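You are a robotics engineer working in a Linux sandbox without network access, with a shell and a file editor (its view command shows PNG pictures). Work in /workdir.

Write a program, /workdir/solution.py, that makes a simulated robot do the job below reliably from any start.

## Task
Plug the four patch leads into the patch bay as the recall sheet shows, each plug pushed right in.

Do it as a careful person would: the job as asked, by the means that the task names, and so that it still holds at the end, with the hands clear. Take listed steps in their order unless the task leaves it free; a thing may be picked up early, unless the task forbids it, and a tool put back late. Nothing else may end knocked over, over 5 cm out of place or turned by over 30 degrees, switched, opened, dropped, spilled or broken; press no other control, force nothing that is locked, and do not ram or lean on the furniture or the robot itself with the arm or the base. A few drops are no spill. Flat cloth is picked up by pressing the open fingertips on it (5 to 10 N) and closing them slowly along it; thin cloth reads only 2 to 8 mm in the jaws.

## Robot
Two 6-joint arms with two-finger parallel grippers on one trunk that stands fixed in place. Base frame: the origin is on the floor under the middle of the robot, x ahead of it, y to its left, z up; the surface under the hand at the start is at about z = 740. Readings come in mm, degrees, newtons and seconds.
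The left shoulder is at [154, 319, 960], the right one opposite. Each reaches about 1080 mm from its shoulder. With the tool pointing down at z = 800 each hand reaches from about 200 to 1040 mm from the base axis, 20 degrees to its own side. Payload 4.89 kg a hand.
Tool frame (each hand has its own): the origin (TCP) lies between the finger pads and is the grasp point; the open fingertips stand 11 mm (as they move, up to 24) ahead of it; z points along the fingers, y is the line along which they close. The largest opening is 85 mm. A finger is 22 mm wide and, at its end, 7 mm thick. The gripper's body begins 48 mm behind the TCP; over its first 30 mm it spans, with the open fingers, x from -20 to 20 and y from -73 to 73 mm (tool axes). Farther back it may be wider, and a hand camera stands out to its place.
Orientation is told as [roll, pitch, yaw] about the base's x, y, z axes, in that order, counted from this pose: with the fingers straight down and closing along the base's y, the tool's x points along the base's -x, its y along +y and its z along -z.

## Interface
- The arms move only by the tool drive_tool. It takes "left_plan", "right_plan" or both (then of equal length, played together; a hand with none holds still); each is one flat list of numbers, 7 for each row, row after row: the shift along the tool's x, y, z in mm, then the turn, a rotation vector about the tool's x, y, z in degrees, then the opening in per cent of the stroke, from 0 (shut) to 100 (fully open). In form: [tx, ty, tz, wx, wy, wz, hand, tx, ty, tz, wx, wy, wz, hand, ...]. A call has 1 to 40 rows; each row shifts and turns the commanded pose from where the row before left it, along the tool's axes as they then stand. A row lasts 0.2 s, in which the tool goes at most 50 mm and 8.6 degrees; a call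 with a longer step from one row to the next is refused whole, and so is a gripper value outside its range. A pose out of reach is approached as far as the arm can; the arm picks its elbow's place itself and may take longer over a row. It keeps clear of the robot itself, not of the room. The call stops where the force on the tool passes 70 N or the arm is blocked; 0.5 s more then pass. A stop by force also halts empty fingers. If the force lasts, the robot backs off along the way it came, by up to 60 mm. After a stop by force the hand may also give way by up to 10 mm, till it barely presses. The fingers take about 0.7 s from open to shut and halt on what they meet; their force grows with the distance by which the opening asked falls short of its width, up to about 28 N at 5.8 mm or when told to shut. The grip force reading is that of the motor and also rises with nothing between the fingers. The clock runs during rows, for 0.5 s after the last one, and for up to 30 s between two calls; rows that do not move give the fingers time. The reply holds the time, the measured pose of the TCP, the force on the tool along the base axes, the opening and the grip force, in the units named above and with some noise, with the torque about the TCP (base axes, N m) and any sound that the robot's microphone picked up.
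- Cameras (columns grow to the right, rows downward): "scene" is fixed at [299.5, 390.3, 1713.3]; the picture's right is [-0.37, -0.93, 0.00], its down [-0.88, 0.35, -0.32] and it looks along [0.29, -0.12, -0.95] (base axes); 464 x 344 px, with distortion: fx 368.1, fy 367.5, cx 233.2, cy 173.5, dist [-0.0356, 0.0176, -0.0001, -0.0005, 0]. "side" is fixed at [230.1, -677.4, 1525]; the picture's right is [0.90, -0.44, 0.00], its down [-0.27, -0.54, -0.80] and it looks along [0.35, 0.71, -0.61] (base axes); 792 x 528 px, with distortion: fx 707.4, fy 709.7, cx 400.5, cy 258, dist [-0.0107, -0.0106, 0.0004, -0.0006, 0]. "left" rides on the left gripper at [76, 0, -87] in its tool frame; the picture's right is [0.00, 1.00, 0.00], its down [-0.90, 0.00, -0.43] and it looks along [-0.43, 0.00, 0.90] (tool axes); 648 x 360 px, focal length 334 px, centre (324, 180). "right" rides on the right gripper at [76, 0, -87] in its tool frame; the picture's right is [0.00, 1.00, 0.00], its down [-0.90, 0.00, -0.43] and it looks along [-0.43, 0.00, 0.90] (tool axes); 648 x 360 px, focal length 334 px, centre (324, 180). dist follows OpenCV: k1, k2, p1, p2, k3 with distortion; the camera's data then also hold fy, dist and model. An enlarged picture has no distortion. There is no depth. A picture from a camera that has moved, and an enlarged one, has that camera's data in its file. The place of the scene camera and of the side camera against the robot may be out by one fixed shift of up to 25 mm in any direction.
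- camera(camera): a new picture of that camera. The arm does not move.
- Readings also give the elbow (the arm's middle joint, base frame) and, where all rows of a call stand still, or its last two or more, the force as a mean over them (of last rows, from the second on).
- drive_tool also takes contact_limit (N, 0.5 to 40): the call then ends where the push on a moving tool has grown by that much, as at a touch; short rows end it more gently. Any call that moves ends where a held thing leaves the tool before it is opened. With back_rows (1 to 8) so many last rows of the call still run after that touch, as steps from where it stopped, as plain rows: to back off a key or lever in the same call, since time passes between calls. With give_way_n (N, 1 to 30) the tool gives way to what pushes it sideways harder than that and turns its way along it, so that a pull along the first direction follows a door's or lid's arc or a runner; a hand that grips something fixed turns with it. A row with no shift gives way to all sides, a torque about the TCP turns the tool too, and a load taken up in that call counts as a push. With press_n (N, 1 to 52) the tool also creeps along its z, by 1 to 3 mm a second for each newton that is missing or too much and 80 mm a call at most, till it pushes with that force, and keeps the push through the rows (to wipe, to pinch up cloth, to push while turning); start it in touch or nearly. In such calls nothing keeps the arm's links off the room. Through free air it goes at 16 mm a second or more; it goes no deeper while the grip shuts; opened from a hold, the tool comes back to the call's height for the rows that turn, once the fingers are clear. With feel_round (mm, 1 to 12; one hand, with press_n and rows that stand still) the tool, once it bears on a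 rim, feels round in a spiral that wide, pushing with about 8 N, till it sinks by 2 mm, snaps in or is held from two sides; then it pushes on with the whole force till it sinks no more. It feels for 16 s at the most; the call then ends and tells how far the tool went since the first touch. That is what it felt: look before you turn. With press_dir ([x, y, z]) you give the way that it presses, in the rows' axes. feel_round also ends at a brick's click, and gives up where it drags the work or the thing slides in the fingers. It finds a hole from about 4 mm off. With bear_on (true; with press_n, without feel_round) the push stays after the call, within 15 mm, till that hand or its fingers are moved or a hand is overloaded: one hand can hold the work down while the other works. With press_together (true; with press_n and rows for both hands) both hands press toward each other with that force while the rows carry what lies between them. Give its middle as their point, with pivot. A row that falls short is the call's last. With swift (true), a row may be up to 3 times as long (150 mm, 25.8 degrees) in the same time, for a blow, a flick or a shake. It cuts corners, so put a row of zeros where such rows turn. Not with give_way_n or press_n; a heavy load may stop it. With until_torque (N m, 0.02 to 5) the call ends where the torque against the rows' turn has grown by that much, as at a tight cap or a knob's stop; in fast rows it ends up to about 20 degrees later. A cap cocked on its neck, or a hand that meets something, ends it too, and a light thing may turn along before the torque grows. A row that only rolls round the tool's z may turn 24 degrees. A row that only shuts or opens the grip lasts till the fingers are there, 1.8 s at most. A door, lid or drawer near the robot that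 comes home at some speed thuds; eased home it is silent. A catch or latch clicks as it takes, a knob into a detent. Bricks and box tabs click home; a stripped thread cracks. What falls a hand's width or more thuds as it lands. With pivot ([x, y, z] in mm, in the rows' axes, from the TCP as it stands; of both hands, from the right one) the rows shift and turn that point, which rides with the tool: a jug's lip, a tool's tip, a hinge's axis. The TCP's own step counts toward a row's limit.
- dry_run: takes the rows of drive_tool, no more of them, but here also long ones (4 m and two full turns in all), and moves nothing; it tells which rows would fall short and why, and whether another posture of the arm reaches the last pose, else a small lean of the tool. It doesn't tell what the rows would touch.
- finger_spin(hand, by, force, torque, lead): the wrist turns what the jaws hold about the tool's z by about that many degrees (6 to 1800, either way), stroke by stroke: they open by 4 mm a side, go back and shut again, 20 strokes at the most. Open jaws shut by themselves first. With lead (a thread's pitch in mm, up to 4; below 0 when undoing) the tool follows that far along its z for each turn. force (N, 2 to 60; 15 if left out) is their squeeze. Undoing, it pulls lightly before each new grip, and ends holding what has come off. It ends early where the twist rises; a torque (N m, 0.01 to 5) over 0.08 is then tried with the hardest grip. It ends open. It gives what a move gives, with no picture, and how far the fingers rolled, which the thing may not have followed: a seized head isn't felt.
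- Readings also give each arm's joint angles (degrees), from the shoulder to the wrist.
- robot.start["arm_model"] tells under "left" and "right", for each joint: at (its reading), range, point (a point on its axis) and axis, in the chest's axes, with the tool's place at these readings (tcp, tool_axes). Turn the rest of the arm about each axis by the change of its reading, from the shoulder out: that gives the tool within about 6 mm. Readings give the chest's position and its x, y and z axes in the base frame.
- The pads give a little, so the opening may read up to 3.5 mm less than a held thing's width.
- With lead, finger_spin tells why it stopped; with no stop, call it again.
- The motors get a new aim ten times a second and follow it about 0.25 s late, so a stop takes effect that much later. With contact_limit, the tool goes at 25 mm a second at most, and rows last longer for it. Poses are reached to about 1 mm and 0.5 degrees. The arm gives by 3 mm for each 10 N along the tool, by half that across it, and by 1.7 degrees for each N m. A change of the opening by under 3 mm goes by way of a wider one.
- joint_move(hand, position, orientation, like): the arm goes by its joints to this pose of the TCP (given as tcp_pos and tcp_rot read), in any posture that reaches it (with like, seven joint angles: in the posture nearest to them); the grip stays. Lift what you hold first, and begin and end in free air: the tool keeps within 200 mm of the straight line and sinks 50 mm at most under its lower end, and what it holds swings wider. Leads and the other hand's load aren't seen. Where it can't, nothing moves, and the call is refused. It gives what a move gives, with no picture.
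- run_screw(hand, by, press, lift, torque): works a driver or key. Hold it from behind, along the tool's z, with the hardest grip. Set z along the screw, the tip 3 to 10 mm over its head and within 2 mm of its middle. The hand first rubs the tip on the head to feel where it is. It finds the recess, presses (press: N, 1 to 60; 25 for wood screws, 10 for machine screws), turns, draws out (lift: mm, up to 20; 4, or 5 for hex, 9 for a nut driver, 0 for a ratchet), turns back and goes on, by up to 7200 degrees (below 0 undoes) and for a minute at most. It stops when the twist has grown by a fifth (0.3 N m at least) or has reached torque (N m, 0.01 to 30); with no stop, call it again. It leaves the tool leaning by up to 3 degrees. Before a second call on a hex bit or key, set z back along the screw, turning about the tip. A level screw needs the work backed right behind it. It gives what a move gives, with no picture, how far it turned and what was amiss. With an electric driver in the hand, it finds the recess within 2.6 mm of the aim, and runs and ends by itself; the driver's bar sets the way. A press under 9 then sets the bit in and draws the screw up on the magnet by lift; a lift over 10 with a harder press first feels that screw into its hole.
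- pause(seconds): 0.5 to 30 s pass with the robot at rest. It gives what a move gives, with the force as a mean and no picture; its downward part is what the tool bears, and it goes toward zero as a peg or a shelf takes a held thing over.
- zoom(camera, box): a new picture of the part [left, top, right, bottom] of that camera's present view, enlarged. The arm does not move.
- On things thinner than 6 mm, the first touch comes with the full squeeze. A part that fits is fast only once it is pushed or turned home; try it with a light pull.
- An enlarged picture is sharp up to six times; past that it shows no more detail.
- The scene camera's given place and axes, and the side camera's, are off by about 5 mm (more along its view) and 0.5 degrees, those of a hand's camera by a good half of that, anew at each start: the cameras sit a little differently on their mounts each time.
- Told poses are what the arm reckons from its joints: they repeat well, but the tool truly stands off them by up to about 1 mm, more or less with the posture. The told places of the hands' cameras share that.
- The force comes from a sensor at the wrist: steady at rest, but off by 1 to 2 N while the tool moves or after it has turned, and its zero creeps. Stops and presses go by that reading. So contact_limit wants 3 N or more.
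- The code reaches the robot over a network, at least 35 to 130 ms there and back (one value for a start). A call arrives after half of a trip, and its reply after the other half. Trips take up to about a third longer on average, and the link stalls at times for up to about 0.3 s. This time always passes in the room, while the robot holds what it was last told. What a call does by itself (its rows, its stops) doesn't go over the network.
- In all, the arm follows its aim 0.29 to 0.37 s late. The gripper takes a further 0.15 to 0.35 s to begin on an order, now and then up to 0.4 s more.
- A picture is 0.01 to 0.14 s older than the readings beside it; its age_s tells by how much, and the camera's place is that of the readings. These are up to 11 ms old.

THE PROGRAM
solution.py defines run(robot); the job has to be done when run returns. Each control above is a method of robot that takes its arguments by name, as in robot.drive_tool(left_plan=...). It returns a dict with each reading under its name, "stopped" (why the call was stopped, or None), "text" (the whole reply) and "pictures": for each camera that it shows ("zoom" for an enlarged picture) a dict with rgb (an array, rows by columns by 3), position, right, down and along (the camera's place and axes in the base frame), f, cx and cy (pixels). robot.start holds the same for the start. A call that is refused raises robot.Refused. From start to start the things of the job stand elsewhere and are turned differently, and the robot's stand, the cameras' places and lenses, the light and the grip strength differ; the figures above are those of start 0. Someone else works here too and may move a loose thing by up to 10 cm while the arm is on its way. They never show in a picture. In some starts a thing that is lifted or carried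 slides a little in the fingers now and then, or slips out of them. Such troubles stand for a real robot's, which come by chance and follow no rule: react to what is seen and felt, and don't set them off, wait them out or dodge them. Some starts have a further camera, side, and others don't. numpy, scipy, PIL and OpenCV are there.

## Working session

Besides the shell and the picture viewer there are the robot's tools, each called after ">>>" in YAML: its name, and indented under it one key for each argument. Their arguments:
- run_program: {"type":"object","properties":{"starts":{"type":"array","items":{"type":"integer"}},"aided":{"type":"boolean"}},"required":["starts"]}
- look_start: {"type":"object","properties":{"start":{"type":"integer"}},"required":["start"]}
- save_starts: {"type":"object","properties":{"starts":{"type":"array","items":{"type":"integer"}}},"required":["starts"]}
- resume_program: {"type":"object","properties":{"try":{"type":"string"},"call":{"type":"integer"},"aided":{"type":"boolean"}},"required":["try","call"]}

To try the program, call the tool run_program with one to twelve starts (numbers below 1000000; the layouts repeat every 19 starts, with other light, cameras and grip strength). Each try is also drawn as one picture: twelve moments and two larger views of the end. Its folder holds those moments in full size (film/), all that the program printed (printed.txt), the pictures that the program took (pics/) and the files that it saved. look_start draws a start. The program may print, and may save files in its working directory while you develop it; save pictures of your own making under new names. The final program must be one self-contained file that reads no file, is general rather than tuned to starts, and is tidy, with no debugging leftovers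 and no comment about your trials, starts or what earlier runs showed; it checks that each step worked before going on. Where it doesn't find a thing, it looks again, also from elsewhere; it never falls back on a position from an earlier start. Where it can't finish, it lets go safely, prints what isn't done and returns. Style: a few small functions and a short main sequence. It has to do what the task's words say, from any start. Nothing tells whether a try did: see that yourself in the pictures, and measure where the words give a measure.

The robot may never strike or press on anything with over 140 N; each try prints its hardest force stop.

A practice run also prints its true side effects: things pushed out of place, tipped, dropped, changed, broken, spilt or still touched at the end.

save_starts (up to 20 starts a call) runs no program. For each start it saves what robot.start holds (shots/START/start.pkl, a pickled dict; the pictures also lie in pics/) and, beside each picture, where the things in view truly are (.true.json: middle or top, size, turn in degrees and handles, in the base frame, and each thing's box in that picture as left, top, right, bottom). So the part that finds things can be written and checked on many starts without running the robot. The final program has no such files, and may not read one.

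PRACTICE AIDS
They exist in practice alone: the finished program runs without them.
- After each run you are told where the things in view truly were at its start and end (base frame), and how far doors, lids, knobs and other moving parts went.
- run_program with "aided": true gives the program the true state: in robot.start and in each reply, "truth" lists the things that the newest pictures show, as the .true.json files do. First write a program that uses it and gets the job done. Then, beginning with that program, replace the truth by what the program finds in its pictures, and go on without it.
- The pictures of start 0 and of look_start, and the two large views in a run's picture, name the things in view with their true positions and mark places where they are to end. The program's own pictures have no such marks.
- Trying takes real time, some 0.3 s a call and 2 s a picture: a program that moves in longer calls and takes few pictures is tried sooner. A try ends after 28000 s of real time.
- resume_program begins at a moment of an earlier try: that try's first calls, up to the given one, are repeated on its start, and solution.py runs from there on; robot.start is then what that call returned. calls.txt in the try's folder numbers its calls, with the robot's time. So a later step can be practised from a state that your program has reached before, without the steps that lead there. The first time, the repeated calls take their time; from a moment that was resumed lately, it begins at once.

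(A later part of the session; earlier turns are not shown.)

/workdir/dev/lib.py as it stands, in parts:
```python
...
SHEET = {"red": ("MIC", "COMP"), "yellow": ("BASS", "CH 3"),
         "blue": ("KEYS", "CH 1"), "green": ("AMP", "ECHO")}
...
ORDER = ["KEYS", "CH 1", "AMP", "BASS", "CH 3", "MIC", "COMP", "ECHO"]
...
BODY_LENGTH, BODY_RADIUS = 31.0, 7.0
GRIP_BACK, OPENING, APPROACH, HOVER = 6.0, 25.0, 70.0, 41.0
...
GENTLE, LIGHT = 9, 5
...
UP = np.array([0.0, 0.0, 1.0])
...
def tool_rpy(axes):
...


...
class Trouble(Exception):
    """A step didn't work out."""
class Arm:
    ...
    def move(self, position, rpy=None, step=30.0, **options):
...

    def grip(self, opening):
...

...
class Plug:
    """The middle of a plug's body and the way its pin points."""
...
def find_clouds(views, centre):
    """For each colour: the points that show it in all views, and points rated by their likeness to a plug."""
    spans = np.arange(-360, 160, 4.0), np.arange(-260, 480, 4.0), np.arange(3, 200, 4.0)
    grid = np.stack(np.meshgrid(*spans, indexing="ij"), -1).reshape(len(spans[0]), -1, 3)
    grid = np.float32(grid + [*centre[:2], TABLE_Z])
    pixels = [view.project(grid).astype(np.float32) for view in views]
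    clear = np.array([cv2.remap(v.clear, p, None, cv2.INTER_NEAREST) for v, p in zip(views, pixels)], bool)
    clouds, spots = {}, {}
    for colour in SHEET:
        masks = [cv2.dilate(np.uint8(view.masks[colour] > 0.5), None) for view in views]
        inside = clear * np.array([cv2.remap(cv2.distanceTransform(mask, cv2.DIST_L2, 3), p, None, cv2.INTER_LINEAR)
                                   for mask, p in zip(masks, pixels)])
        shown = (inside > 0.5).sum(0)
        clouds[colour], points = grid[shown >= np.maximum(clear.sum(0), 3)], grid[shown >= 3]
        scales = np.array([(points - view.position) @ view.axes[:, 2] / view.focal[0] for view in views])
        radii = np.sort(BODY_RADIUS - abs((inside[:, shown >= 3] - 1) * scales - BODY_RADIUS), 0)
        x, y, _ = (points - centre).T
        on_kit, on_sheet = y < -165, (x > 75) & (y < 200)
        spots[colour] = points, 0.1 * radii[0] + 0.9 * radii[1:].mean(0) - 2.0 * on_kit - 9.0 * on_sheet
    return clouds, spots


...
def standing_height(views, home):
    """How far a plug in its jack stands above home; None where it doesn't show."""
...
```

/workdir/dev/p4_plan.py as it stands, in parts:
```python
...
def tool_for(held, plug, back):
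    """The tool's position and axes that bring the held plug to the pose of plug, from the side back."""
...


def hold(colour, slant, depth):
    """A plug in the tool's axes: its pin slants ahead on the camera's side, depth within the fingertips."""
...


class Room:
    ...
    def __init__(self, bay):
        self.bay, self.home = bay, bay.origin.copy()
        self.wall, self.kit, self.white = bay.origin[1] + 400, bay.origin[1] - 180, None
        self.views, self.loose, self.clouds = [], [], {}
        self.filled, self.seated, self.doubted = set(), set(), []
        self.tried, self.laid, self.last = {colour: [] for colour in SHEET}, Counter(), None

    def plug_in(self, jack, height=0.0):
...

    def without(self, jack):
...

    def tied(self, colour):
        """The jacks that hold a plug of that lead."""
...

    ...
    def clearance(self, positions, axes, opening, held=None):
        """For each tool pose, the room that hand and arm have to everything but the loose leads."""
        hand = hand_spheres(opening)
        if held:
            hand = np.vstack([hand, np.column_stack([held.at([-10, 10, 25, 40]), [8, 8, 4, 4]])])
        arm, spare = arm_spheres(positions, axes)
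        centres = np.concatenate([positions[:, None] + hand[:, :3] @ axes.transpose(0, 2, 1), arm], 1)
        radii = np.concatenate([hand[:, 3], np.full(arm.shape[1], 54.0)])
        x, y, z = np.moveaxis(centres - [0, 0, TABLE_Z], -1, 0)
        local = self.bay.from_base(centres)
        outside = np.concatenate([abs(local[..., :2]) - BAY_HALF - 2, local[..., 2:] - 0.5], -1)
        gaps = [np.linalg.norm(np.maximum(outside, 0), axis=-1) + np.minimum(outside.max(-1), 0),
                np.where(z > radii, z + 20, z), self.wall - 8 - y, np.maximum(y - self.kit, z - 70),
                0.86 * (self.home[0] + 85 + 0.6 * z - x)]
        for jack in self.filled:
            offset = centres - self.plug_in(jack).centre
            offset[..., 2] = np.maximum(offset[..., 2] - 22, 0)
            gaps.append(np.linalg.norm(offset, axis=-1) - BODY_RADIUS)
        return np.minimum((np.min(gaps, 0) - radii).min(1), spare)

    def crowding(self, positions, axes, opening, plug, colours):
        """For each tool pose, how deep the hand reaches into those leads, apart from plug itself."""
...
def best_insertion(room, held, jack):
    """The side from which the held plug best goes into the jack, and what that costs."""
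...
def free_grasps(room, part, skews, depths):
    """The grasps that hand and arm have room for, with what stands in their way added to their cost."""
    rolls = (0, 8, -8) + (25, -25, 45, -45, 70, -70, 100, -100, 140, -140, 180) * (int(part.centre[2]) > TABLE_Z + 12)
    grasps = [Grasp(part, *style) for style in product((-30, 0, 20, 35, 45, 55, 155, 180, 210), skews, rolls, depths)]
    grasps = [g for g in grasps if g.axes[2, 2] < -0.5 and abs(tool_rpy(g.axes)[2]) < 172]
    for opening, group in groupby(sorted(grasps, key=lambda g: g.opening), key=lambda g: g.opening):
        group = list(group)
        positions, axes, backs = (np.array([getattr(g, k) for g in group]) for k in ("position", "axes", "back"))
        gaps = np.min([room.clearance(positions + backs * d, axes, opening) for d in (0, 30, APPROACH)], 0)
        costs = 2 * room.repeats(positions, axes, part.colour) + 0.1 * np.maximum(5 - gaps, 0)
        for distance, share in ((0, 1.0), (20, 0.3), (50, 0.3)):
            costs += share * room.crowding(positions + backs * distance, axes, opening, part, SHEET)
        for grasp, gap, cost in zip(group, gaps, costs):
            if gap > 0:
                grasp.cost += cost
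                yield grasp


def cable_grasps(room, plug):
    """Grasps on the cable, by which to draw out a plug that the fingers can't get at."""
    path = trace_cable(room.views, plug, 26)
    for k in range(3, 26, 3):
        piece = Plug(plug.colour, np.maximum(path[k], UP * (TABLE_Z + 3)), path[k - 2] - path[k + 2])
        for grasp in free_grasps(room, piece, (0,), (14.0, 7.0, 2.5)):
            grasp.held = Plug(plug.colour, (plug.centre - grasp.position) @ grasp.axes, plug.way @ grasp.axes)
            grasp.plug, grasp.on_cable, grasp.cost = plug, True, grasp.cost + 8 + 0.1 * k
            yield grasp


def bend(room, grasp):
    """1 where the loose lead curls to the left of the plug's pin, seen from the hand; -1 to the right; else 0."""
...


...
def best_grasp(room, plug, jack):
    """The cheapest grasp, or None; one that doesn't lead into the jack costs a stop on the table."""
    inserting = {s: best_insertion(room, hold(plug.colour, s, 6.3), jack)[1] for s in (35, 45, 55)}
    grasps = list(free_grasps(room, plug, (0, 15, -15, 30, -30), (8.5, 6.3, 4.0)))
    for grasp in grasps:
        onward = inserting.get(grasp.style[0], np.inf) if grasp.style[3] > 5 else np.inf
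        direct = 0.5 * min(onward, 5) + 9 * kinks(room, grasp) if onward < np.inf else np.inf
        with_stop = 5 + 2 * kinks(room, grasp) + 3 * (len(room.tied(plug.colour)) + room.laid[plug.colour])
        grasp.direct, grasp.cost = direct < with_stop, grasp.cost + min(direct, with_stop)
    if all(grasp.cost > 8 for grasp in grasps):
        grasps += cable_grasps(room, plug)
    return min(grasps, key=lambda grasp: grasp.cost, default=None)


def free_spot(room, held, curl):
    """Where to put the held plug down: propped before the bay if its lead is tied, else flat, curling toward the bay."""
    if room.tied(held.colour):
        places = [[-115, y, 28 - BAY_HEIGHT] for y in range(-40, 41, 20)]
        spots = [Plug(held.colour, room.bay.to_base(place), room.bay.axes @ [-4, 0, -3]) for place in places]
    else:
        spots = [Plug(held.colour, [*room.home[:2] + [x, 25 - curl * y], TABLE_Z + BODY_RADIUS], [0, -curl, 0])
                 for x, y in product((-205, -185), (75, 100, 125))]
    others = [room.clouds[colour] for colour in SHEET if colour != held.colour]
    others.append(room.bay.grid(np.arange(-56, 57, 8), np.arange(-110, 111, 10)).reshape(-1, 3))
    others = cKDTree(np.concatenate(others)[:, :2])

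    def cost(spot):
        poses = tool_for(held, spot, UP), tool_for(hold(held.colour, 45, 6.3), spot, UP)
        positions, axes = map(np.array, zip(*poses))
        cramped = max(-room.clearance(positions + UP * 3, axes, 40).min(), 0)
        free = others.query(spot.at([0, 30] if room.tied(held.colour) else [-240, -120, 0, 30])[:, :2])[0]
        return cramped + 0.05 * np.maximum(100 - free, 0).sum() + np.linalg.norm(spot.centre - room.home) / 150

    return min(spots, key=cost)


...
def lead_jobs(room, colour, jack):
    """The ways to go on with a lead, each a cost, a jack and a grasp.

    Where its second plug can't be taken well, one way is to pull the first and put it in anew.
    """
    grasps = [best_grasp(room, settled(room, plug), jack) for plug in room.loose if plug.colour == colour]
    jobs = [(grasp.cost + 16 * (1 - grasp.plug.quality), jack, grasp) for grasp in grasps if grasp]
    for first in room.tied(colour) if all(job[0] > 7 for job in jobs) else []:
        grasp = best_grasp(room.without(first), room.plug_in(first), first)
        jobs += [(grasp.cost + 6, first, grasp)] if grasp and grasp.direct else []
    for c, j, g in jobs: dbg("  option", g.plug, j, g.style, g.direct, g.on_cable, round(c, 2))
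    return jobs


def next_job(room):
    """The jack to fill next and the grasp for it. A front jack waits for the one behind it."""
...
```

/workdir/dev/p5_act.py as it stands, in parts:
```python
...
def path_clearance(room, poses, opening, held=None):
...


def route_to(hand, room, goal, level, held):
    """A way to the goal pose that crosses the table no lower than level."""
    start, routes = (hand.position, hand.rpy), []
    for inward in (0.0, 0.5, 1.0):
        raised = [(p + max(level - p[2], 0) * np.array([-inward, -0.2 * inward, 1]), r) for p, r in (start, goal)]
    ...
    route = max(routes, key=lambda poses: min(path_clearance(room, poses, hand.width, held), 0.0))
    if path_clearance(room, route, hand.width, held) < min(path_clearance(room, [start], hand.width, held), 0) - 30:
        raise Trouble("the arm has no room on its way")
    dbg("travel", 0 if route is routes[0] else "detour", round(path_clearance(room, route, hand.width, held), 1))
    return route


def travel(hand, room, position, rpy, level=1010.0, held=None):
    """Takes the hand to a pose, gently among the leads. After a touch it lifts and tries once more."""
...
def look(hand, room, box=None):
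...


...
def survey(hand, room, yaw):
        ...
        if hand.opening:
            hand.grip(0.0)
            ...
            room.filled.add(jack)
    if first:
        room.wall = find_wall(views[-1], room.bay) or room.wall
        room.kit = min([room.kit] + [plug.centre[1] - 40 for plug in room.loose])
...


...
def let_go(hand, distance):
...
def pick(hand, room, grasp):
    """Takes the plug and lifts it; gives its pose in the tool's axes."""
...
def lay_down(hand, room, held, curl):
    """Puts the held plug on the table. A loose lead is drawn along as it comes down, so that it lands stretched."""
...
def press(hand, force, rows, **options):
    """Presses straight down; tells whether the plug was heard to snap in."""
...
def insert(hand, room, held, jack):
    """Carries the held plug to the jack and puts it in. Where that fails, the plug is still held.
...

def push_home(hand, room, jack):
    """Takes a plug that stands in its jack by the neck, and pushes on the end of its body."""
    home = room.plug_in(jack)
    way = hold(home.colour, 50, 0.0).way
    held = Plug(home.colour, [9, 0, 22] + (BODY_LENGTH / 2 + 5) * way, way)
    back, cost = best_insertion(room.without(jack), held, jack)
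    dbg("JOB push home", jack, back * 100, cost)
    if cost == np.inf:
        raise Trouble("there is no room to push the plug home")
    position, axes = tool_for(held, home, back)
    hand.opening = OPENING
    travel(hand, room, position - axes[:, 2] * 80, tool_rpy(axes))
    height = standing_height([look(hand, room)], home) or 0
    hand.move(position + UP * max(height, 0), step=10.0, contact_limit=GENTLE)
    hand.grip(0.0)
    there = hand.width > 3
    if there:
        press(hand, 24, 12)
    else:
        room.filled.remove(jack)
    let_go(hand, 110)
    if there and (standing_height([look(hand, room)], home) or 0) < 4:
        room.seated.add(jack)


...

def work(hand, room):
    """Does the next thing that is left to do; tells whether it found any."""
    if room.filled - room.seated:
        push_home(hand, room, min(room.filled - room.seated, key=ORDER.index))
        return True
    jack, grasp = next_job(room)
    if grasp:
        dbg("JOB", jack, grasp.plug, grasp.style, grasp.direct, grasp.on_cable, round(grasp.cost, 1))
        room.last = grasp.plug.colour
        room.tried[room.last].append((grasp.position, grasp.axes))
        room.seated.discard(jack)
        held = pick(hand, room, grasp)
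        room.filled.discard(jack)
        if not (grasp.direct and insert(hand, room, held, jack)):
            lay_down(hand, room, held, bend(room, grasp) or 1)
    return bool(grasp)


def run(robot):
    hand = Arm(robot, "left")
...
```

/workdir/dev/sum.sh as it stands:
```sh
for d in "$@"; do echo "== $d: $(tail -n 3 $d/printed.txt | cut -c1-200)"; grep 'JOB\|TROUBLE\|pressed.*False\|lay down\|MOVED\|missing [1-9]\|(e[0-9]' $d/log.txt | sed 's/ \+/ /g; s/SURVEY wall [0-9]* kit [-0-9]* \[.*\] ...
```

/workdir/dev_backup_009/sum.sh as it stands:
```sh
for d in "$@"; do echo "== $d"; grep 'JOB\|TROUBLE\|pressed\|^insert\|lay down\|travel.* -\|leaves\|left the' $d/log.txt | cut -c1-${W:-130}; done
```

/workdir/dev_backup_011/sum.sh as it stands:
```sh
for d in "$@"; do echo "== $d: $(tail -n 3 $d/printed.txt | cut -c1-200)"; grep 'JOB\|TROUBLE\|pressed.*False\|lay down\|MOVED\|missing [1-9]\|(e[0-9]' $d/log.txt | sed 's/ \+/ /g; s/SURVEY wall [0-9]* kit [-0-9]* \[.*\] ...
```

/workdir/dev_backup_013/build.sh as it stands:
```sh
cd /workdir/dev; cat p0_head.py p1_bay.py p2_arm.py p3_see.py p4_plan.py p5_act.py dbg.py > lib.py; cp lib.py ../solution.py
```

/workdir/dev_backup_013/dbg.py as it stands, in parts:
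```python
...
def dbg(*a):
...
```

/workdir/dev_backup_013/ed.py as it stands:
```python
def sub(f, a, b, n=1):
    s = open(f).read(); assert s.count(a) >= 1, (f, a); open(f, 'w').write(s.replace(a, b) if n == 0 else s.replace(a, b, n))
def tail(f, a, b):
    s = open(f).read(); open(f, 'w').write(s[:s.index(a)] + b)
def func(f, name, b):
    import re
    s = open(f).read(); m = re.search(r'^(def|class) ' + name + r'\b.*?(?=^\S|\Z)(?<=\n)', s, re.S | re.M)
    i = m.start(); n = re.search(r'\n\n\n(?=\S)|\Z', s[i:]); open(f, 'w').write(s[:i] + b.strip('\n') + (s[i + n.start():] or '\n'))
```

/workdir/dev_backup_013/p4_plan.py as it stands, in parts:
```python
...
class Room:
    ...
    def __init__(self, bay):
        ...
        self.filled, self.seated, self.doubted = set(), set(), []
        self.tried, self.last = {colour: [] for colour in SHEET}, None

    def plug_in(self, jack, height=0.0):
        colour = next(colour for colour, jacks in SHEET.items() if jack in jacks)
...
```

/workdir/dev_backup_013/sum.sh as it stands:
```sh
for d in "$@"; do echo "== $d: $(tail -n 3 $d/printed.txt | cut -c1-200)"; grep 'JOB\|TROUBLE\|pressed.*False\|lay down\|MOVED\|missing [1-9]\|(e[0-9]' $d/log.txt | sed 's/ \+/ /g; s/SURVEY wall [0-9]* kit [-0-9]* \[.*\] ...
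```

```bash
cd /workdir/dev; cat > e3.py <<'E'
from ed import *
sub('p4_plan.py','''        return np.minimum((np.min(gaps, 0) - radii).min(1), spare)
''','''        self.why = (np.array(gaps) - radii, spare)  # dbg
        return np.minimum((np.min(gaps, 0) - radii).min(1), spare)
''')
sub('p5_act.py','''    dbg("travel", 0 if route is routes[0] else "detour", round(path_clearance(room, route, hand.width, held), 1))
''','')
sub('p5_act.py','''    if path_clearance(room, route, hand.width, held) < min''','''    dbg_route(room, route, routes, path_clearance(room, route, hand.width, held))
    if path_clearance(room, route, hand.width, held) < min''')
open('dbg.py','a').write('''def dbg_route(room, route, routes, gap):
    g, spare = room.why; k = np.unravel_index(g.argmin(), g.shape)
    dbg("travel", [i for i, r in enumerate(routes) if r is route][0], round(gap, 1), *(["TIGHT", "spare", round(spare.min()), spare.argmin(), (['bay', 'table', 'wall', 'kit', 'sheet'] + ['plug'] * 8)[k[0]], round(g.min()), 'row', k[1], 'of', g.shape[1], 'sphere', k[2] - g.shape[2]] if gap < -3 else []))
''')
# own cable between the shut fingers
sub('p4_plan.py','''        for grasp, gap, cost in zip(group, gaps, costs):
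''','''        costs += 2 * room.crowding(positions, axes, 2 * BODY_RADIUS, part, [part.colour]) ** 2
        for grasp, gap, cost in zip(group, gaps, costs):
''')
sub('p4_plan.py','for s in (35, 45, 55)}','for s in (22, 35, 45, 55)}')
sub('p4_plan.py','(-30, 0, 20, 35, 45, 55, 155, 180, 210)','(-30, 0, 22, 35, 45, 55, 155, 180, 210)')
sub('p4_plan.py','grasp.cost + 8 + 0.1 * k','grasp.cost + 8 + 0.1 * k + 3 * room.laid[plug.colour]')
sub('p4_plan.py','''        self.tried, self.laid, self.last = {colour: [] for colour in SHEET}, Counter(), None
''','''        self.tried, self.last = {colour: [] for colour in SHEET}, None
        self.laid, self.missed, self.pushed = Counter(), Counter(), Counter()
''')
sub('p4_plan.py','''    for first in room.tied(colour) if all(job[0] > 7 for job in jobs) else []:
        grasp = best_grasp(room.without(first), room.plug_in(first), first)
        jobs += [(grasp.cost + 6, first, grasp)] if grasp and grasp.direct else []
''','''    for first in room.tied(colour) if all(job[0] > 12 for job in jobs) and (jobs or room.missed[colour] > 1) else []:
        grasp = best_grasp(room.without(first), room.plug_in(first), first)
        jobs += [(grasp.cost + 11, first, grasp)] if grasp else []
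''')
sub('p5_act.py','''    if first:
''','''    for colour in SHEET:
        missing = len(room.tied(colour)) + sum(plug.colour == colour for plug in room.loose) < 2
        room.missed[colour] = missing * (room.missed[colour] + 1)
    if first:
''')
func('p5_act.py','push_home','''
def push_home(hand, room, jack):
    """Takes a plug that stands in its jack by the neck, and pushes on the end of its body."""
    home = room.plug_in(jack)
    way = hold(home.colour, 50, 0.0).way
    held = Plug(home.colour, [9, 0, 22] + (BODY_LENGTH / 2 + 5) * way, way)
    back, cost = best_insertion(room.without(jack), held, jack)
    dbg("JOB push home", jack, back * 100, cost)
    room.pushed[jack] += 1
    if cost == np.inf:
        raise Trouble("there is no room to push the plug home")
    position, axes = tool_for(held, home, back)
    hand.opening = OPENING
    travel(hand, room, position - axes[:, 2] * 80, tool_rpy(axes))
    height = standing_height([look(hand, room)], home) or 0
    hand.move(position + UP * max(height, 0), step=10.0, contact_limit=GENTLE)
    hand.grip(0.0)
    if hand.width < 3:
        room.filled.remove(jack)
    elif press(hand, 24, 12) or (hand.width < 10 and hand.position[2] < position[2] + 2.5):
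        room.seated.add(jack)
    dbg("pushed", hand.position - position, hand.width, jack in room.seated)
    let_go(hand, 110)
''')
func('p5_act.py','work','''
def work(hand, room):
    """Does the next thing that is left to do; tells whether it found any."""
    jack = min(room.filled - room.seated, key=ORDER.index, default=None)
    if jack and room.pushed[jack] < 2:
        push_home(hand, room, jack)
        return True
    jack, grasp = (jack, pulling_grasp(room, jack)) if jack else next_job(room)
    if grasp:
        dbg("JOB", jack, grasp.plug, grasp.style, grasp.direct, grasp.on_cable, round(grasp.cost, 1))
        room.last, room.pushed[jack] = grasp.plug.colour, 0
        room.tried[room.last].append((grasp.position, grasp.axes))
        room.seated.discard(jack)
        held = pick(hand, room, grasp)
        room.filled.discard(jack)
        if not (grasp.direct and insert(hand, room, held, jack)):
            lay_down(hand, room, held, bend(room, grasp) or 1)
    return bool(grasp)
''')
sub('p4_plan.py','''def free_spot(''','''def pulling_grasp(room, jack):
    """A grasp to pull out a plug that won't go home and to lay it down, or None."""
    grasps = free_grasps(room.without(jack), room.plug_in(jack, 4), (0,), (8.5, 6.3))
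    return min(grasps, key=lambda grasp: grasp.cost, default=None)


def free_spot(''')
E
python3 e3.py; sh build.sh; python3 t15.py 015_start14:1:blue 015_start14:0 014_start0:1:blue 014_start0:5:yellow 014_start6:5 014_start6:4:yellow | grep -v "^\[\|^bay" | cut -c1-160
```

```text
  option <blue [793.1 124.5 801.3] [-73.  56. -40.] q0.84> CH 1 (22, 0, -25, 6.3) True False 10.97
-> CH 1 (array([790.4, 115.9, 822.5]), array([ 22.9,  -3.3, -28.7]), (22, 0, -25, 6.3)) 3.9
  option <blue [686.  174.2 747. ] [-59. -81.  -0.] q0.94> KEYS (210, 0, 0, 6.3) False False 7.47
  option <blue [648.5 204.1 747. ] [-63. -77.  -0.] q0.91> KEYS (22, -30, 0, 6.3) True False 4.77
-> KEYS (array([657.3, 210.6, 767.1]), array([ 0. , 22. , 20.6]), (22, -30, 0, 6.3)) 1.2
  option <blue [653.1 127.5 769. ] [-80.   3. -60.] q0.99> CH 1 (45, 15, -8, 8.5) True False 1.46
-> CH 1 (array([655.1, 127.5, 791. ]), array([-2.8,  7.3, 14.1]), (45, 15, -8, 8.5)) 2.3
  option <yellow [634.2 241.9 765.1] [-46.  73. -50.] q0.94> CH 3 (45, 30, -70, 8.5) True False 4.16
-> CH 3 (array([626.4, 228.5, 780.7]), array([ 29.4, -22.7,   0.8]), (45, 30, -70, 8.5)) 1.5
  option <red [611.5 386.3 747. ] [-70.  72.  -0.] q0.76> MIC (45, 0, 25, 14.0) False True 11.59
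-> MIC (array([659.2, 346.2, 776.7]), array([-22.5,  13.4, -59.5]), (45, 0, 25, 14.0)) 3.2
  option <yellow [610.8 375.2 760.1] [-61.  70. -37.] q0.95> CH 3 (45, -15, -25, 8.5) True False 4.58
-> CH 3 (array([609.8, 362.7, 778.3]), array([ 31.5,  24.5, -40.3]), (45, -15, -25, 8.5)) 1.4
```

```bash
cd /workdir/dev; cat > e4.py <<'E'
from ed import *
sub('p4_plan.py','''        costs += 2 * room.crowding(positions, axes, 2 * BODY_RADIUS, part, [part.colour]) ** 2
''','''        unskewed = map(np.array, zip(*[tool_for(g.held, part, g.back) for g in group]))
        costs += 2 * room.crowding(*unskewed, 2 * BODY_RADIUS, part, [part.colour]) ** 2
''')
E
python3 e4.py; sh build.sh; python3 t15.py 015_start14:1:blue 015_start14:0 014_start0:1:blue 014_start0:5:yellow 014_start6:4:yellow | grep -v "^\[\|^bay" | cut -c1-160
```

```text
  option <blue [793.1 124.5 801.3] [-73.  56. -40.] q0.84> CH 1 (22, 0, -25, 6.3) True False 10.97
-> CH 1 (array([790.4, 115.9, 822.5]), array([ 22.9,  -3.3, -28.7]), (22, 0, -25, 6.3)) 2.9
  option <blue [686.  174.2 747. ] [-59. -81.  -0.] q0.94> KEYS (210, 0, 0, 6.3) False False 7.47
  option <blue [648.5 204.1 747. ] [-63. -77.  -0.] q0.91> KEYS (22, -15, 0, 6.3) True False 6.75
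-> KEYS (array([656.6, 211.8, 767.1]), array([ 0. , 22. , 35.6]), (22, -15, 0, 6.3)) 1.4
  option <blue [653.1 127.5 769. ] [-80.   3. -60.] q0.99> CH 1 (35, 0, -8, 8.5) True False 1.47
-> CH 1 (array([653.7, 125.1, 791.1]), array([ 6.4, -2.3,  2.3]), (35, 0, -8, 8.5)) 1.4
  option <yellow [634.2 241.9 765.1] [-46.  73. -50.] q0.94> CH 3 (22, 15, -70, 8.5) True False 4.86
-> CH 3 (array([624.4, 227.1, 778.4]), array([ 50.8, -32.3, -26.7]), (22, 15, -70, 8.5)) 1.6
  option <yellow [610.8 375.2 760.1] [-61.  70. -37.] q0.95> CH 3 (55, -30, -25, 8.5) True False 4.46
-> CH 3 (array([609.2, 360.7, 775.6]), array([ 41.9,  38.2, -42.4]), (55, -30, -25, 8.5)) 1.3
```

>>> run_program:
  starts: [14,16,3,18]
  aided: true

```text
start 14: the program ran to its end; ended at 1096 s after 374 calls; force stops 0; side effects: none; picture: runs/018_start14/film.png
truly, at the start (base frame, mm): red patch lead middle [794.0, 302.0, 744.0]; red plug middle [681.0, 275.0, 747.0], turned -114.0 degrees; red plug middle [680.0, 323.0, 747.0], turned -129.0 degrees; yellow patch lead middle [740.0, 487.0, 744.0]; yellow plug middle [661.0, 402.0, 747.0], turned -82.0 degrees; yellow plug middle [634.0, 441.0, 747.0], turned 140.0 degrees; blue patch lead middle [693.0, 223.0, 754.0]; blue plug middle [679.0, 165.0, 747.0], turned 149.0 degrees; blue plug middle [641.0, 194.0, 747.0], turned -83.0 degrees; green patch lead middle [638.0, 115.0, 744.0]; green plug middle [670.0, 5.0, 747.0], turned -25.0 degrees; green plug middle [625.0, 22.0, 747.0], turned 170.0 degrees; thumb nut middle [575.0, -100.0, 747.0], turned 90.0 degrees; slider cap middle [640.0, -100.0, 747.0], turned -90.0 degrees; knob middle [575.0, -155.0, 748.0], turned -90.0 degrees; thumb nut middle [640.0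, -155.0, 747.0], turned 90.0 degrees
truly, at the end (base frame, mm): red patch lead middle [794.0, 302.0, 744.0]; red plug middle [681.0, 275.0, 747.0], turned -114.0 degrees; red plug middle [680.0, 323.0, 747.0], turned -129.0 degrees; yellow patch lead middle [740.0, 487.0, 744.0]; yellow plug middle [661.0, 402.0, 747.0], turned -82.0 degrees; yellow plug middle [634.0, 441.0, 747.0], turned 140.0 degrees; blue patch lead middle [783.0, 120.0, 831.0]; blue plug middle [739.0, 86.0, 773.0], turned -17.0 degrees; blue plug middle [822.0, 136.0, 796.0], turned -17.0 degrees; green patch lead middle [815.0, 142.0, 825.0]; green plug middle [837.0, 63.0, 796.0], turned 14.0 degrees; green plug middle [717.0, 112.0, 762.0], turned -39.0 degrees; power board middle [635.0, -365.0, 747.0], turned -88.0 degrees; thumb nut middle [575.0, -210.0, 747.0], turned 90.0 degrees; patch bay middle [800.0, 131.0, 766.0], turned -78.0 degrees
Not done: no plug is home in CH 1, BASS, CH 3, MIC, COMP, ECHO

start 16: the program ran to its end; ended at 805 s after 295 calls; force stops 0; side effects: none; picture: runs/018_start16/film.png
truly, at the start (base frame, mm): red patch lead middle [682.0, 385.0, 744.0]; red plug middle [566.0, 391.0, 747.0], turned 175.0 degrees; red plug middle [579.0, 437.0, 747.0], turned -154.0 degrees; yellow patch lead middle [728.0, 537.0, 744.0]; yellow plug middle [623.0, 488.0, 747.0], turned -104.0 degrees; yellow plug middle [612.0, 534.0, 747.0], turned 118.0 degrees; blue patch lead middle [600.0, 346.0, 743.0]; blue plug middle [641.0, 316.0, 751.0], turned -55.0 degrees; blue plug middle [618.0, 297.0, 747.0], turned 37.0 degrees; green patch lead middle [495.0, 345.0, 744.0]; green plug middle [549.0, 243.0, 747.0], turned -44.0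 degrees; green plug middle [503.0, 230.0, 747.0], turned -31.0 degrees; thumb nut middle [525.0, 0.0, 747.0], turned 90.0 degrees; knob middle [525.0, -55.0, 748.0], turned -90.0 degrees; slider cap middle [590.0, 0.0, 747.0], turned -90.0 degrees; thumb nut middle [590.0, -55.0, 747.0], turned 90.0 degrees
truly, at the end (base frame, mm): red patch lead middle [798.0, 294.0, 899.0]; red plug middle [746.0, 277.0, 796.0], turned 40.0 degrees; red plug middle [788.0, 315.0, 796.0], turned -31.0 degrees; yellow patch lead middle [785.0, 224.0, 904.0]; yellow plug middle [749.0, 166.0, 796.0], turned 13.0 degrees; yellow plug middle [789.0, 278.0, 796.0], turned -36.0 degrees; blue patch lead middle [764.0, 242.0, 832.0]; blue plug middle [747.0, 240.0, 796.0], turned -24.0 degrees; blue plug middle [791.0, 241.0, 796.0], turned -9.0 degrees; green patch lead middle [797.0, 237.0, 893.0]; green plug middle [793.0, 167.0, 796.0], turned 6.0 degrees; green plug middle [744.0, 314.0, 796.0], turned -26.0 degrees; patch bay middle [769.0, 240.0, 766.0], turned -88.0 degrees; slider cap middle [590.0, 0.0, 747.0], turned -90.0 degrees; thumb nut middle [525.0, 0.0, 747.0], turned 90.0 degrees; oscillator module middle [720.0, 0.0, 763.0], turned -90.0 degrees
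All four leads are plugged in.

start 3: the program ran to its end; ended at 616 s after 241 calls; force stops 0; side effects: none; picture: runs/018_start3/film.png
truly, at the start (base frame, mm): red patch lead middle [841.0, 304.0, 744.0]; red plug middle [726.0, 308.0, 747.0], turned -130.0 degrees; red plug middle [737.0, 355.0, 747.0], turned -144.0 degrees; yellow patch lead middle [786.0, 416.0, 744.0]; yellow plug middle [671.0, 404.0, 747.0], turned -124.0 degrees; yellow plug middle [676.0, 452.0, 747.0], turned 99.0 degrees; blue patch lead middle [656.0, 216.0, 744.0]; blue plug middle [683.0, 104.0, 747.0], turned -139.0 degrees; blue plug middle [635.0, 103.0, 748.0], turned -116.0 degrees; green patch lead middle [615.0, 103.0, 744.0]; green plug middle [661.0, -5.0, 747.0], turned -39.0 degrees; green plug middle [614.0, 0.0, 747.0], turned -137.0 degrees; thumb nut middle [575.0, -100.0, 747.0], turned 90.0 degrees; knob middle [575.0, -155.0, 748.0], turned -90.0 degrees; slider cap middle [640.0, -100.0, 747.0], turned -90.0 degrees; thumb nut middle [640.0, -155.0, 747.0], turned 90.0 degrees
truly, at the end (base frame, mm): red patch lead middle [810.0, 153.0, 858.0]; red plug middle [779.0, 167.0, 796.0], turned 22.0 degrees; red plug middle [825.0, 202.0, 796.0], turned -2.0 degrees; yellow patch lead middle [820.0, 103.0, 901.0]; yellow plug middle [773.0, 56.0, 796.0], turned -2.0 degrees; yellow plug middle [823.0, 165.0, 796.0], turned -34.0 degrees; blue patch lead middle [843.0, 139.0, 883.0]; blue plug middle [821.0, 128.0, 796.0], turned -4.0 degrees; blue plug middle [777.0, 130.0, 796.0], turned -29.0 degrees; green patch lead middle [807.0, 143.0, 864.0]; green plug middle [817.0, 54.0, 796.0], turned 1.0 degrees; green plug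 middle [780.0, 204.0, 796.0], turned -78.0 degrees; patch bay middle [799.0, 129.0, 766.0], turned -93.0 degrees; thumb nut middle [575.0, -100.0, 747.0], turned 90.0 degrees; slider cap middle [640.0, -100.0, 747.0], turned -90.0 degrees; oscillator module middle [770.0, -100.0, 763.0], turned -90.0 degrees
All four leads are plugged in.

start 18: the program ran to its end; ended at 1051 s after 359 calls; force stops 0; side effects: none; picture: runs/018_start18/film.png
truly, at the start (base frame, mm): red patch lead middle [856.0, 317.0, 744.0]; red plug middle [743.0, 293.0, 748.0], turned -125.0 degrees; red plug middle [743.0, 342.0, 748.0], turned 169.0 degrees; yellow patch lead middle [846.0, 404.0, 744.0]; yellow plug middle [732.0, 392.0, 747.0], turned -129.0 degrees; yellow plug middle [737.0, 440.0, 747.0], turned 101.0 degrees; blue patch lead middle [770.0, 225.0, 744.0]; blue plug middle [792.0, 114.0, 747.0], turned -161.0 degrees; blue plug middle [744.0, 115.0, 747.0], turned -21.0 degrees; green patch lead middle [695.0, 301.0, 744.0]; green plug middle [688.0, 186.0, 747.0], turned -137.0 degrees; green plug middle [642.0, 199.0, 747.0], turned -54.0 degrees; thumb nut middle [675.0, -100.0, 747.0], turned 90.0 degrees; knob middle [675.0, -155.0, 748.0], turned -90.0 degrees; thumb nut middle [675.0, -210.0, 747.0], turned 90.0 degrees; slider cap middle [740.0, -100.0, 747.0], turned -90.0 degrees
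truly, at the end (base frame, mm): red patch lead middle [668.0, 196.0, 745.0]; red plug middle [706.0, 64.0, 747.0], turned -148.0 degrees; red plug middle [796.0, 197.0, 747.0], turned -120.0 degrees; yellow patch lead middle [912.0, 93.0, 900.0]; yellow plug middle [869.0, 46.0, 796.0], turned -33.0 degrees; yellow plug middle [907.0, 158.0, 796.0], turned -30.0 degrees; blue patch lead middle [923.0, 111.0, 890.0]; blue plug middle [866.0, 119.0, 796.0], turned 33.0 degrees; blue plug middle [909.0, 122.0, 796.0], turned 6.0 degrees; green patch lead middle [912.0, 126.0, 896.0]; green plug middle [913.0, 48.0, 796.0], turned 7.0 degrees; green plug middle [862.0, 193.0, 796.0], turned -23.0 degrees; patch bay middle [887.0, 120.0, 766.0], turned -87.0 degrees
Not done: no plug is home in MIC, COMP
```

```bash
cd /workdir; W=130 sh dev/sum.sh runs/018_*; grep -h TIGHT runs/018_*/log.txt | sort | uniq -c | sort -k4 -n | head -20
```

```text
== runs/018_start14: Not done: no plug is home in CH 1, BASS, CH 3, MIC, COMP, ECHO
JOB KEYS <blue [649.2 204.7 747. ] [-63. -78. -0.] q0.92> (22, -15, 0, 6.3) True False 6.0
JOB KEYS <blue [822.2 135.7 804.8] [ -0. -0. -100.] q1.00> (55, 0, 100, 8.5) True False 1.3
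TROUBLE no entry
lay down at <blue [595.7 81.2 747. ] [ 0. -100. 0.] q1.00>
JOB KEYS <blue [600.7 109.9 747. ] [ 8. -100. -0.] q0.95> (22, -15, 0, 6.3) True False 4.3
TROUBLE no entry
lay down at <blue [595.7 81.2 747. ] [ 0. -100. 0.] q1.00>
JOB KEYS <blue [593.1 86.7 747. ] [-11. -99. -0.] q0.96> (35, -30, 0, 6.3) True False 4.8
  seen r96 r95 y95 y94 g100 g100 missing 1
JOB AMP <green [673.6 15.8 747. ] [-36. -93. 0.] q1.00> (35, 0, 0, 6.3) True False 2.4
JOB CH 1 <blue [785.2 112.6 804. ] [-89. 40. -24.] q0.94> (22, 0, -8, 8.5) True False 4.2
TROUBLE the plug didn't come up with the fingers
  seen r96 r96 y97 b88 g99 missing 1
JOB CH 1 <blue [783.1 105.1 799.5] [-91. 18. -36.] q0.88> (45, 15, 0, 8.5) True False 7.0
TROUBLE no entry
lay down at <blue [681.8 147.4 767.3] [-78. -16. -60.] q1.00>
  seen r95 r95 y98 y95(e6) b98 g97 missing 0
JOB CH 1 <blue [725.8 129.7 772.7] [-69. 23. -68.] q0.98> (45, 0, -8, 6.3) True False 6.0
TROUBLE the plug didn't come up with the fingers
JOB CH 1 <blue [725.8 126. 770.7] [-72. 26. -64.] q0.99> (45, -15, -45, 8.5) True False 4.1
TROUBLE something lies in the way to the plug
JOB CH 1 <blue [725.8 127. 771.2] [-72. 24. -65.] q1.00> (35, 30, -8, 8.5) True False 6.5
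pressed [ 1.1 2.1 29.1] False
JOB CH 1 <blue [738.1 91.9 777.1] [-60. -13. -79.] q0.92> (45, 0, 0, 8.5) True False 1.3
TROUBLE no entry
lay down at <blue [688.4 107.9 767.3] [-78. -16. -60.] q1.00>
JOB CH 1 <blue [732. 112.6 778.2] [-58. 6. -82.] q0.94> (22, 30, -8, 8.5) True False 2.9
TROUBLE no entry
lay down at <blue [688.4 107.9 767.3] [-78. -16. -60.] q1.00>
JOB CH 1 <blue [734.2 107.1 776.3] [-64. -0. -77.] q0.92> (22, -30, -25, 8.5) True False 4.1
TROUBLE no entry
lay down at <blue [688.4 107.9 767.3] [-78. -16. -60.] q1.00>
== runs/018_start16: All four leads are plugged in.
JOB KEYS <blue [610.7 306.1 747. ] [ 65. -76. -0.] q0.83> (45, 0, 0, 6.3) True False 2.7
JOB CH 1 <blue [756.8 207.7 804. ] [-92. 38. -13.] q0.77> (45, -15, -8, 8.5) True False 2.0
TROUBLE no entry
lay down at <blue [654.2 196.3 766.3] [-80. -3. -60.] q1.00>
JOB CH 1 <blue [696.7 193.8 776.9] [-62. 2. -79.] q0.85> (55, 0, 8, 6.3) True False 3.9
pressed [-2.1 0.6 1.5] False
JOB push home CH 1 [-88.2 47.2 -0. ] 0.36
JOB AMP <green [544.6 252.1 747. ] [ 27. -96. 0.] q1.00> (45, 0, 0, 6.3) True False 0.9
JOB BASS <yellow [623.3 535.2 747. ] [-98. -20. -0.] q0.93> (35, -30, 0, 6.3) True False 3.7
JOB CH 3 <yellow [686.4 268.3 766.2] [-55. 65. -53.] q0.95> (45, 0, -25, 8.5) True False 1.1
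JOB MIC <red [588. 432.8 747. ] [-97. 26. 0.] q1.00> (45, 0, 0, 6.3) True False 2.0
JOB COMP <red [689.7 322.3 767.9] [-68. 45. -58.] q1.00> (45, 0, -25, 8.5) True False 0.9
JOB ECHO <green [690.8 207.5 768.5] [-76. -28. -59.] q1.00> (35, 0, 8, 8.5) True False 0.7
== runs/018_start18: Not done: no plug is home in MIC, COMP
JOB KEYS <blue [744.4 125.2 747. ] [ -3. -100. 0.] q0.97> (45, 0, 0, 6.3) True False 0.8
JOB CH 1 <blue [812.1 72.1 768.5] [-80. 9. -59.] q1.00> (45, 0, -8, 8.5) True False 0.7
JOB AMP <green [690.4 195.8 747. ] [-27. -96. -0.] q0.99> (45, 0, 0, 6.3) True False 0.8
  seen r74 y95 y94 g99 missing 1
JOB BASS <yellow [749.3 437.3 747. ] [-99. 12. -0.] q0.95> (35, -30, 0, 6.3) True False 3.7
  seen r73 y90 g100 missing 1
JOB CH 3 <yellow [815.9 164.9 767.8] [-48. 67. -57.] q0.90> (55, 30, -45, 8.5) True False 5.4
TROUBLE the plug didn't come up with the fingers
  seen r77 y87 g99 missing 1
JOB CH 3 <yellow [816.2 165.3 768.2] [-47. 67. -58.] q0.87> (35, 0, -70, 6.3) True False 6.4
TROUBLE no entry
TROUBLE the plug was lost at the jack
  seen y95 g99 missing 2
JOB CH 3 <yellow [876.5 42.7 825.3] [-76. -40. -51.] q0.95> (22, 0, 8, 8.5) True False 1.8
TROUBLE no entry
lay down at <yellow [768.5 154.8 767.6] [-80. -4. -60.] q1.00>
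  seen y97 g100 missing 2
JOB CH 3 <yellow [791.6 148.7 761.8] [-57. 69. -43.] q0.97> (45, 0, -25, 8.5) True False 1.0
  seen g99 missing 2
JOB ECHO <green [810.4 106.7 768.7] [-74. -31. -59.] q0.99> (35, 0, 8, 8.5) True False 0.8
  seen missing 2
  seen r77 missing 1
JOB MIC <red [760. 351.4 747. ] [-100. 10. 0.] q0.77> (-30, 0, 0, 2.5) False True 10.6
lay down at <red [702.1 69.5 747. ] [ 0. -100. 0.] q1.00>
JOB MIC <red [707.4 69.6 747. ] [ 12. -99. 0.] q0.96> (45, 0, 0, 6.3) False False 8.8
lay down at <red [702.1 69.5 747. ] [ 0. -100. 0.] q1.00>
JOB MIC <red [681.2 283.5 747. ] [-75. 67. -0.] q0.98> (45, 0, 0, 6.3) False False 12.5
lay down at <red [702.1 69.5 747. ] [ 0. -100. 0.] q1.00>
JOB MIC <red [704. 70.2 747. ] [ 8. -100. 0.] q0.97> (210, 0, 0, 6.3) False False 15.2
lay down at <red [702.1 69.5 747. ] [ 0. -100. 0.] q1.00>
== runs/018_start3: All four leads are plugged in.
JOB KEYS <blue [683. 116.3 747. ] [ 2. -100. 0.] q0.97> (45, 0, 0, 6.3) True False 1.3
JOB CH 1 <blue [710.8 172.4 767.3] [-78. -28. -56.] q0.99> (45, 0, 8, 8.5) True False 0.1
JOB AMP <green [662.3 7.3 747. ] [-11. -99. 0.] q1.00> (45, 0, 0, 6.3) True False 0.9
JOB BASS <yellow [689.5 450.5 747. ] [-99. 15. -0.] q0.92> (35, -30, 0, 6.3) True False 5.6
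JOB CH 3 <yellow [724.7 172.7 771.4] [-34. 69. -64.] q0.93> (55, 0, -25, 6.3) True False 1.5
JOB MIC <red [750. 352.3 747. ] [-97. 24. -0.] q0.97> (35, 0, 0, 6.3) True False 2.6
JOB COMP <red [662.8 192.7 755.1] [-95. 11. -28.] q1.00> (35, 0, 0, 8.5) True False 0.5
JOB ECHO <green [724.5 123.5 771.4] [-70. -29. -65.] q1.00> (45, 0, 25, 8.5) True False 1.1
      1 travel 1 -44.0 TIGHT spare 198 4 wall -44 row 0 of 11 sphere -4
      1 travel 1 -11.3 TIGHT spare 93 11 wall -11 row 0 of 12 sphere -4
```

```bash
cd /workdir/dev; cat t17.py; python3 t17.py ../runs/018_* ../runs/015_start7 2>&1 | cut -c1-170
```

```text
from surv import *
import sys
num=lambda s:[float(x) for x in re.findall(r'-?\d+\.?\d*',s)]
def parse(s):
    m=re.search(r'<(\w+) \[(.*?)\] \[(.*?)\] q([-\d.]+)>',s); return Plug(m[1],num(m[2]),num(m[3]),float(m[4]))
def cases(d):
    R=records(d); L=open(d+'/log.txt').read().split('\n'); out=[]
    for i,l in enumerate(L):
        if l.startswith('JOB') and 'push' not in l: job=l
        if l.startswith('close look'): cl=l
        if l.startswith('   picture'): n=int(l.split()[1])
        if l.startswith('in hand'):
            exp,seen=parse(l),parse(l[l.index('seen'):]); r=R[n-1]; A=tool_axes(r['rpy'])
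            T=[Plug(p.colour,(p.centre-r['position'])@A,p.way@A) for p in dbg_true(r['truth']) if p.colour==exp.colour]
            T=[p for p in T if np.linalg.norm(p.centre-exp.centre)<25]
            res=next((x for x in L[i:] if x.startswith(('pressed','TROUBLE'))),'')
            feel=next((x for x in L[i:i+4] if 'feel_round' in x),'')
            out.append(dict(n=n,r=r,R=R,exp=exp,seen=seen,true=T[0] if T else None,job=job,cl=cl,res=res,feel=feel))
    return out
ang=lambda p:np.degrees(np.arctan2(p.way[2],p.way[0]))
if __name__=='__main__':
  for d in sys.argv[1:]:
    print(d)
    for c in cases(d):
        t=c['true']; j=c['job']; st=re.search(r'\(.*\)',j)[0]; p=parse(c['cl'][c['cl'].index('->'):]); pt=parse(c['cl'][c['cl'].index('true'):])
        w=re.search(r'first touch: (\[.*?\])',c['feel'])
        if t is None: print('  no truth',j[:14]); continue
        e=t.at(44.5)-c['seen'].at(44.5); tw=np.cross([0,1,0],c['seen'].way)
        print(f"  {c['n']:3d} {j[4:9]} {p.colour[0]} {st:20s} lay {np.degrees(np.arcsin(p.way[2])):5.1f} true {np.degrees(np.arcsin(pt.way[2])):5.1f} | pitch err {ang(t)-ang(c['exp']):5.1f} yaw {np.degrees(t.way[1]):4.1f} tip toward {e@tw:5.1f} y {e[1]:4.1f} along {e@c['seen'].way:4.1f} slid {(t.centre-c['exp'].centre)@t.way:4.1f} q{c['seen'].quality:.1f} {w and w[1]} {'ok' if 'True' in c['res'] else c['res'][:7]}")
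../runs/018_start14
  no truth JOB KEYS <blue
  no truth JOB KEYS <blue
  no truth JOB KEYS <blue
   39 AMP < g (35, 0, 0, 6.3)      lay   0.0 true   0.0 | pitch err   0.5 yaw  1.4 tip toward  -0.5 y  1.3 along -0.4 slid  1.1 q3.0 [-2.0, -0.4, -29.3] ok
   52 CH 1  b (45, 15, 0, 8.5)     lay -24.9 true -24.9 | pitch err -36.2 yaw 25.4 tip toward  20.1 y 15.7 along -9.6 slid -2.1 q2.9 [-5.2, -2.6, -9.5] TROUBLE
   69 CH 1  b (35, 30, -8, 8.5)    lay -40.6 true -39.9 | pitch err  -0.9 yaw  1.4 tip toward  13.7 y  1.0 along  1.5 slid -1.5 q1.9 [1.2, 1.4, -2.5] pressed
   77 CH 1  b (45, 0, 0, 8.5)      lay -51.7 true -52.0 | pitch err  -3.7 yaw -0.2 tip toward   2.2 y -0.2 along -0.4 slid  0.9 q2.4 [-6.6, -1.9, -5.6] TROUBLE
  no truth JOB CH 1 <blue
   91 CH 1  b (22, -30, -25, 8.5)  lay -49.5 true -49.5 | pitch err   0.1 yaw 40.3 tip toward  -8.1 y 21.9 along -13.1 slid -0.4 q2.6 [-6.0, 2.0, -2.2] TROUBLE
../runs/018_start16
  no truth JOB KEYS <blue
   19 CH 1  b (45, -15, -8, 8.5)   lay -13.8 true -13.8 | pitch err -71.3 yaw 47.2 tip toward  16.7 y 27.5 along -28.5 slid -5.0 q2.4 [13.6, 0.8, -30.0] TROUBLE
  no truth JOB CH 1 <blue
   39 AMP < g (45, 0, 0, 6.3)      lay  -0.0 true   0.0 | pitch err   0.3 yaw  0.1 tip toward  -1.6 y  0.3 along -1.4 slid -0.4 q3.0 [-0.8, -0.6, -19.7] ok
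   47 BASS  y (35, -30, 0, 6.3)    lay  -0.6 true   0.0 | pitch err  -1.4 yaw -0.9 tip toward   0.3 y -0.3 along -1.6 slid  3.4 q3.0 [-0.5, 0.5, -18.2] ok
   55 CH 3  y (45, 0, -25, 8.5)    lay -34.2 true -34.5 | pitch err  -1.5 yaw  1.6 tip toward  -0.6 y  1.4 along -1.2 slid  1.0 q2.8 [-1.6, 0.5, -18.3] ok
  no truth JOB MIC <red [
   71 COMP  r (45, 0, -25, 8.5)    lay -36.9 true -36.1 | pitch err  -1.3 yaw -1.5 tip toward  -0.9 y -1.0 along -1.1 slid  0.1 q2.9 [-1.7, 0.0, -19.1] ok
   79 ECHO  g (35, 0, 8, 8.5)      lay -36.9 true -36.3 | pitch err   0.1 yaw -1.6 tip toward  -2.7 y -1.2 along -1.6 slid -1.2 q3.0 [-1.5, -0.5, -19.9] ok
../runs/018_start18
   11 KEYS  b (45, 0, 0, 6.3)      lay   1.1 true   0.0 | pitch err  -1.7 yaw -0.1 tip toward   0.9 y  0.8 along -0.8 slid  0.3 q3.0 [-1.3, 0.1, -14.0] ok
   19 CH 1  b (45, 0, -8, 8.5)     lay -36.2 true -36.2 | pitch err  -0.2 yaw  0.1 tip toward  -0.8 y  1.0 along -1.0 slid  0.8 q2.8 [-0.6, -0.1, -13.1] ok
   27 AMP < g (45, 0, 0, 6.3)      lay  -1.1 true   0.0 | pitch err  -0.3 yaw  0.2 tip toward  -0.8 y  1.0 along -0.6 slid  1.0 q3.0 [-1.4, -0.1, -18.0] ok
  no truth JOB BASS <yell
   48 CH 3  y (35, 0, -70, 6.3)    lay -35.3 true -36.3 | pitch err   0.4 yaw  1.5 tip toward  -9.4 y  2.3 along  0.5 slid  1.8 q2.9 [-0.4, -1.5, -4.8] TROUBLE
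   55 CH 3  y (22, 0, 8, 8.5)      lay -31.6 true -45.4 | pitch err  14.0 yaw -0.6 tip toward -13.1 y  0.2 along -3.4 slid  2.1 q2.9 [0.3, -5.4, -6.8] TROUBLE
   62 CH 3  y (45, 0, -25, 8.5)    lay -26.0 true -25.5 | pitch err   1.1 yaw -0.7 tip toward  -1.6 y  0.2 along -0.3 slid  0.5 q2.9 [-1.3, 0.0, -13.0] ok
   70 ECHO  g (35, 0, 8, 8.5)      lay -36.8 true -36.2 | pitch err  -1.5 yaw -1.3 tip toward  -0.7 y -0.2 along -0.8 slid  1.1 q3.0 [-2.3, -0.2, -19.6] ok
../runs/018_start3
   11 KEYS  b (45, 0, 0, 6.3)      lay   0.0 true   0.0 | pitch err   0.0 yaw  1.6 tip toward  -0.5 y  1.3 along -0.4 slid  1.8 q2.7 [-1.4, -0.1, -17.9] ok
   19 CH 1  b (45, 0, 8, 8.5)      lay -33.3 true -34.1 | pitch err  -3.5 yaw  0.0 tip toward   2.3 y -0.4 along -0.3 slid  1.8 q3.0 [-1.8, -0.3, -18.9] ok
   27 AMP < g (45, 0, 0, 6.3)      lay   0.6 true   0.0 | pitch err   0.2 yaw  1.8 tip toward  -0.8 y  1.7 along -0.9 slid  2.2 q3.0 [-1.0, 0.2, -19.3] ok
   35 BASS  y (35, -30, 0, 6.3)    lay  -1.7 true   0.0 | pitch err  -1.3 yaw -1.1 tip toward   0.1 y -0.5 along -0.9 slid  7.6 q3.0 [-1.4, 0.9, -19.8] ok
   43 CH 3  y (55, 0, -25, 6.3)    lay -39.6 true -40.7 | pitch err   1.3 yaw  1.8 tip toward  -1.6 y  1.4 along -0.9 slid  0.1 q2.7 [-0.7, -0.3, -29.1] ok
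  no truth JOB MIC <red [
  no truth JOB COMP <red 
  no truth JOB ECHO <gree
../runs/015_start7
  no truth JOB KEYS <blue
   25 CH 1  b (45, 0, 25, 8.5)     lay -34.7 true -34.0 | pitch err -14.0 yaw -1.8 tip toward   8.6 y -1.7 along -1.4 slid -0.6 q2.9 [-5.8, -0.9, -5.9] TROUBLE
   32 CH 1  b (55, 0, 0, 8.5)      lay -30.7 true -30.7 | pitch err  -0.3 yaw -0.1 tip toward  -1.5 y -0.7 along  0.3 slid  0.3 q2.8 [-1.5, -0.5, -18.3] ok
  no truth JOB AMP <green
   53 BASS  y (45, 0, 0, 6.3)      lay   1.7 true   0.0 | pitch err  -4.1 yaw -0.2 tip toward   2.4 y -0.3 along -0.3 slid  1.5 q3.0 [-2.0, 1.9, -29.1] ok
   61 CH 3  y (45, 0, -25, 8.5)    lay -36.9 true -36.3 | pitch err  -3.4 yaw -0.2 tip toward   0.7 y -0.6 along -1.0 slid  1.0 q3.0 [-2.3, 0.0, -28.8] ok
   74 MIC < r (35, 15, 0, 8.5)     lay -18.7 true -19.2 | pitch err -27.8 yaw -0.1 tip toward  20.0 y  0.1 along -6.7 slid  0.9 q2.8 [-5.7, -1.2, -3.6] TROUBLE
   81 MIC < r (45, 0, 0, 6.3)      lay   0.0 true   0.0 | pitch err  -1.7 yaw  0.1 tip toward   0.3 y -0.4 along -0.2 slid  1.6 q3.0 [-1.4, 0.0, -13.5] ok
  no truth JOB COMP <red 
   97 ECHO  g (45, 0, 8, 8.5)      lay -50.3 true -46.0 | pitch err  -3.7 yaw  1.1 tip toward   1.6 y  1.1 along -0.9 slid -0.3 q2.9 [-1.4, 0.6, -12.5] ok
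```

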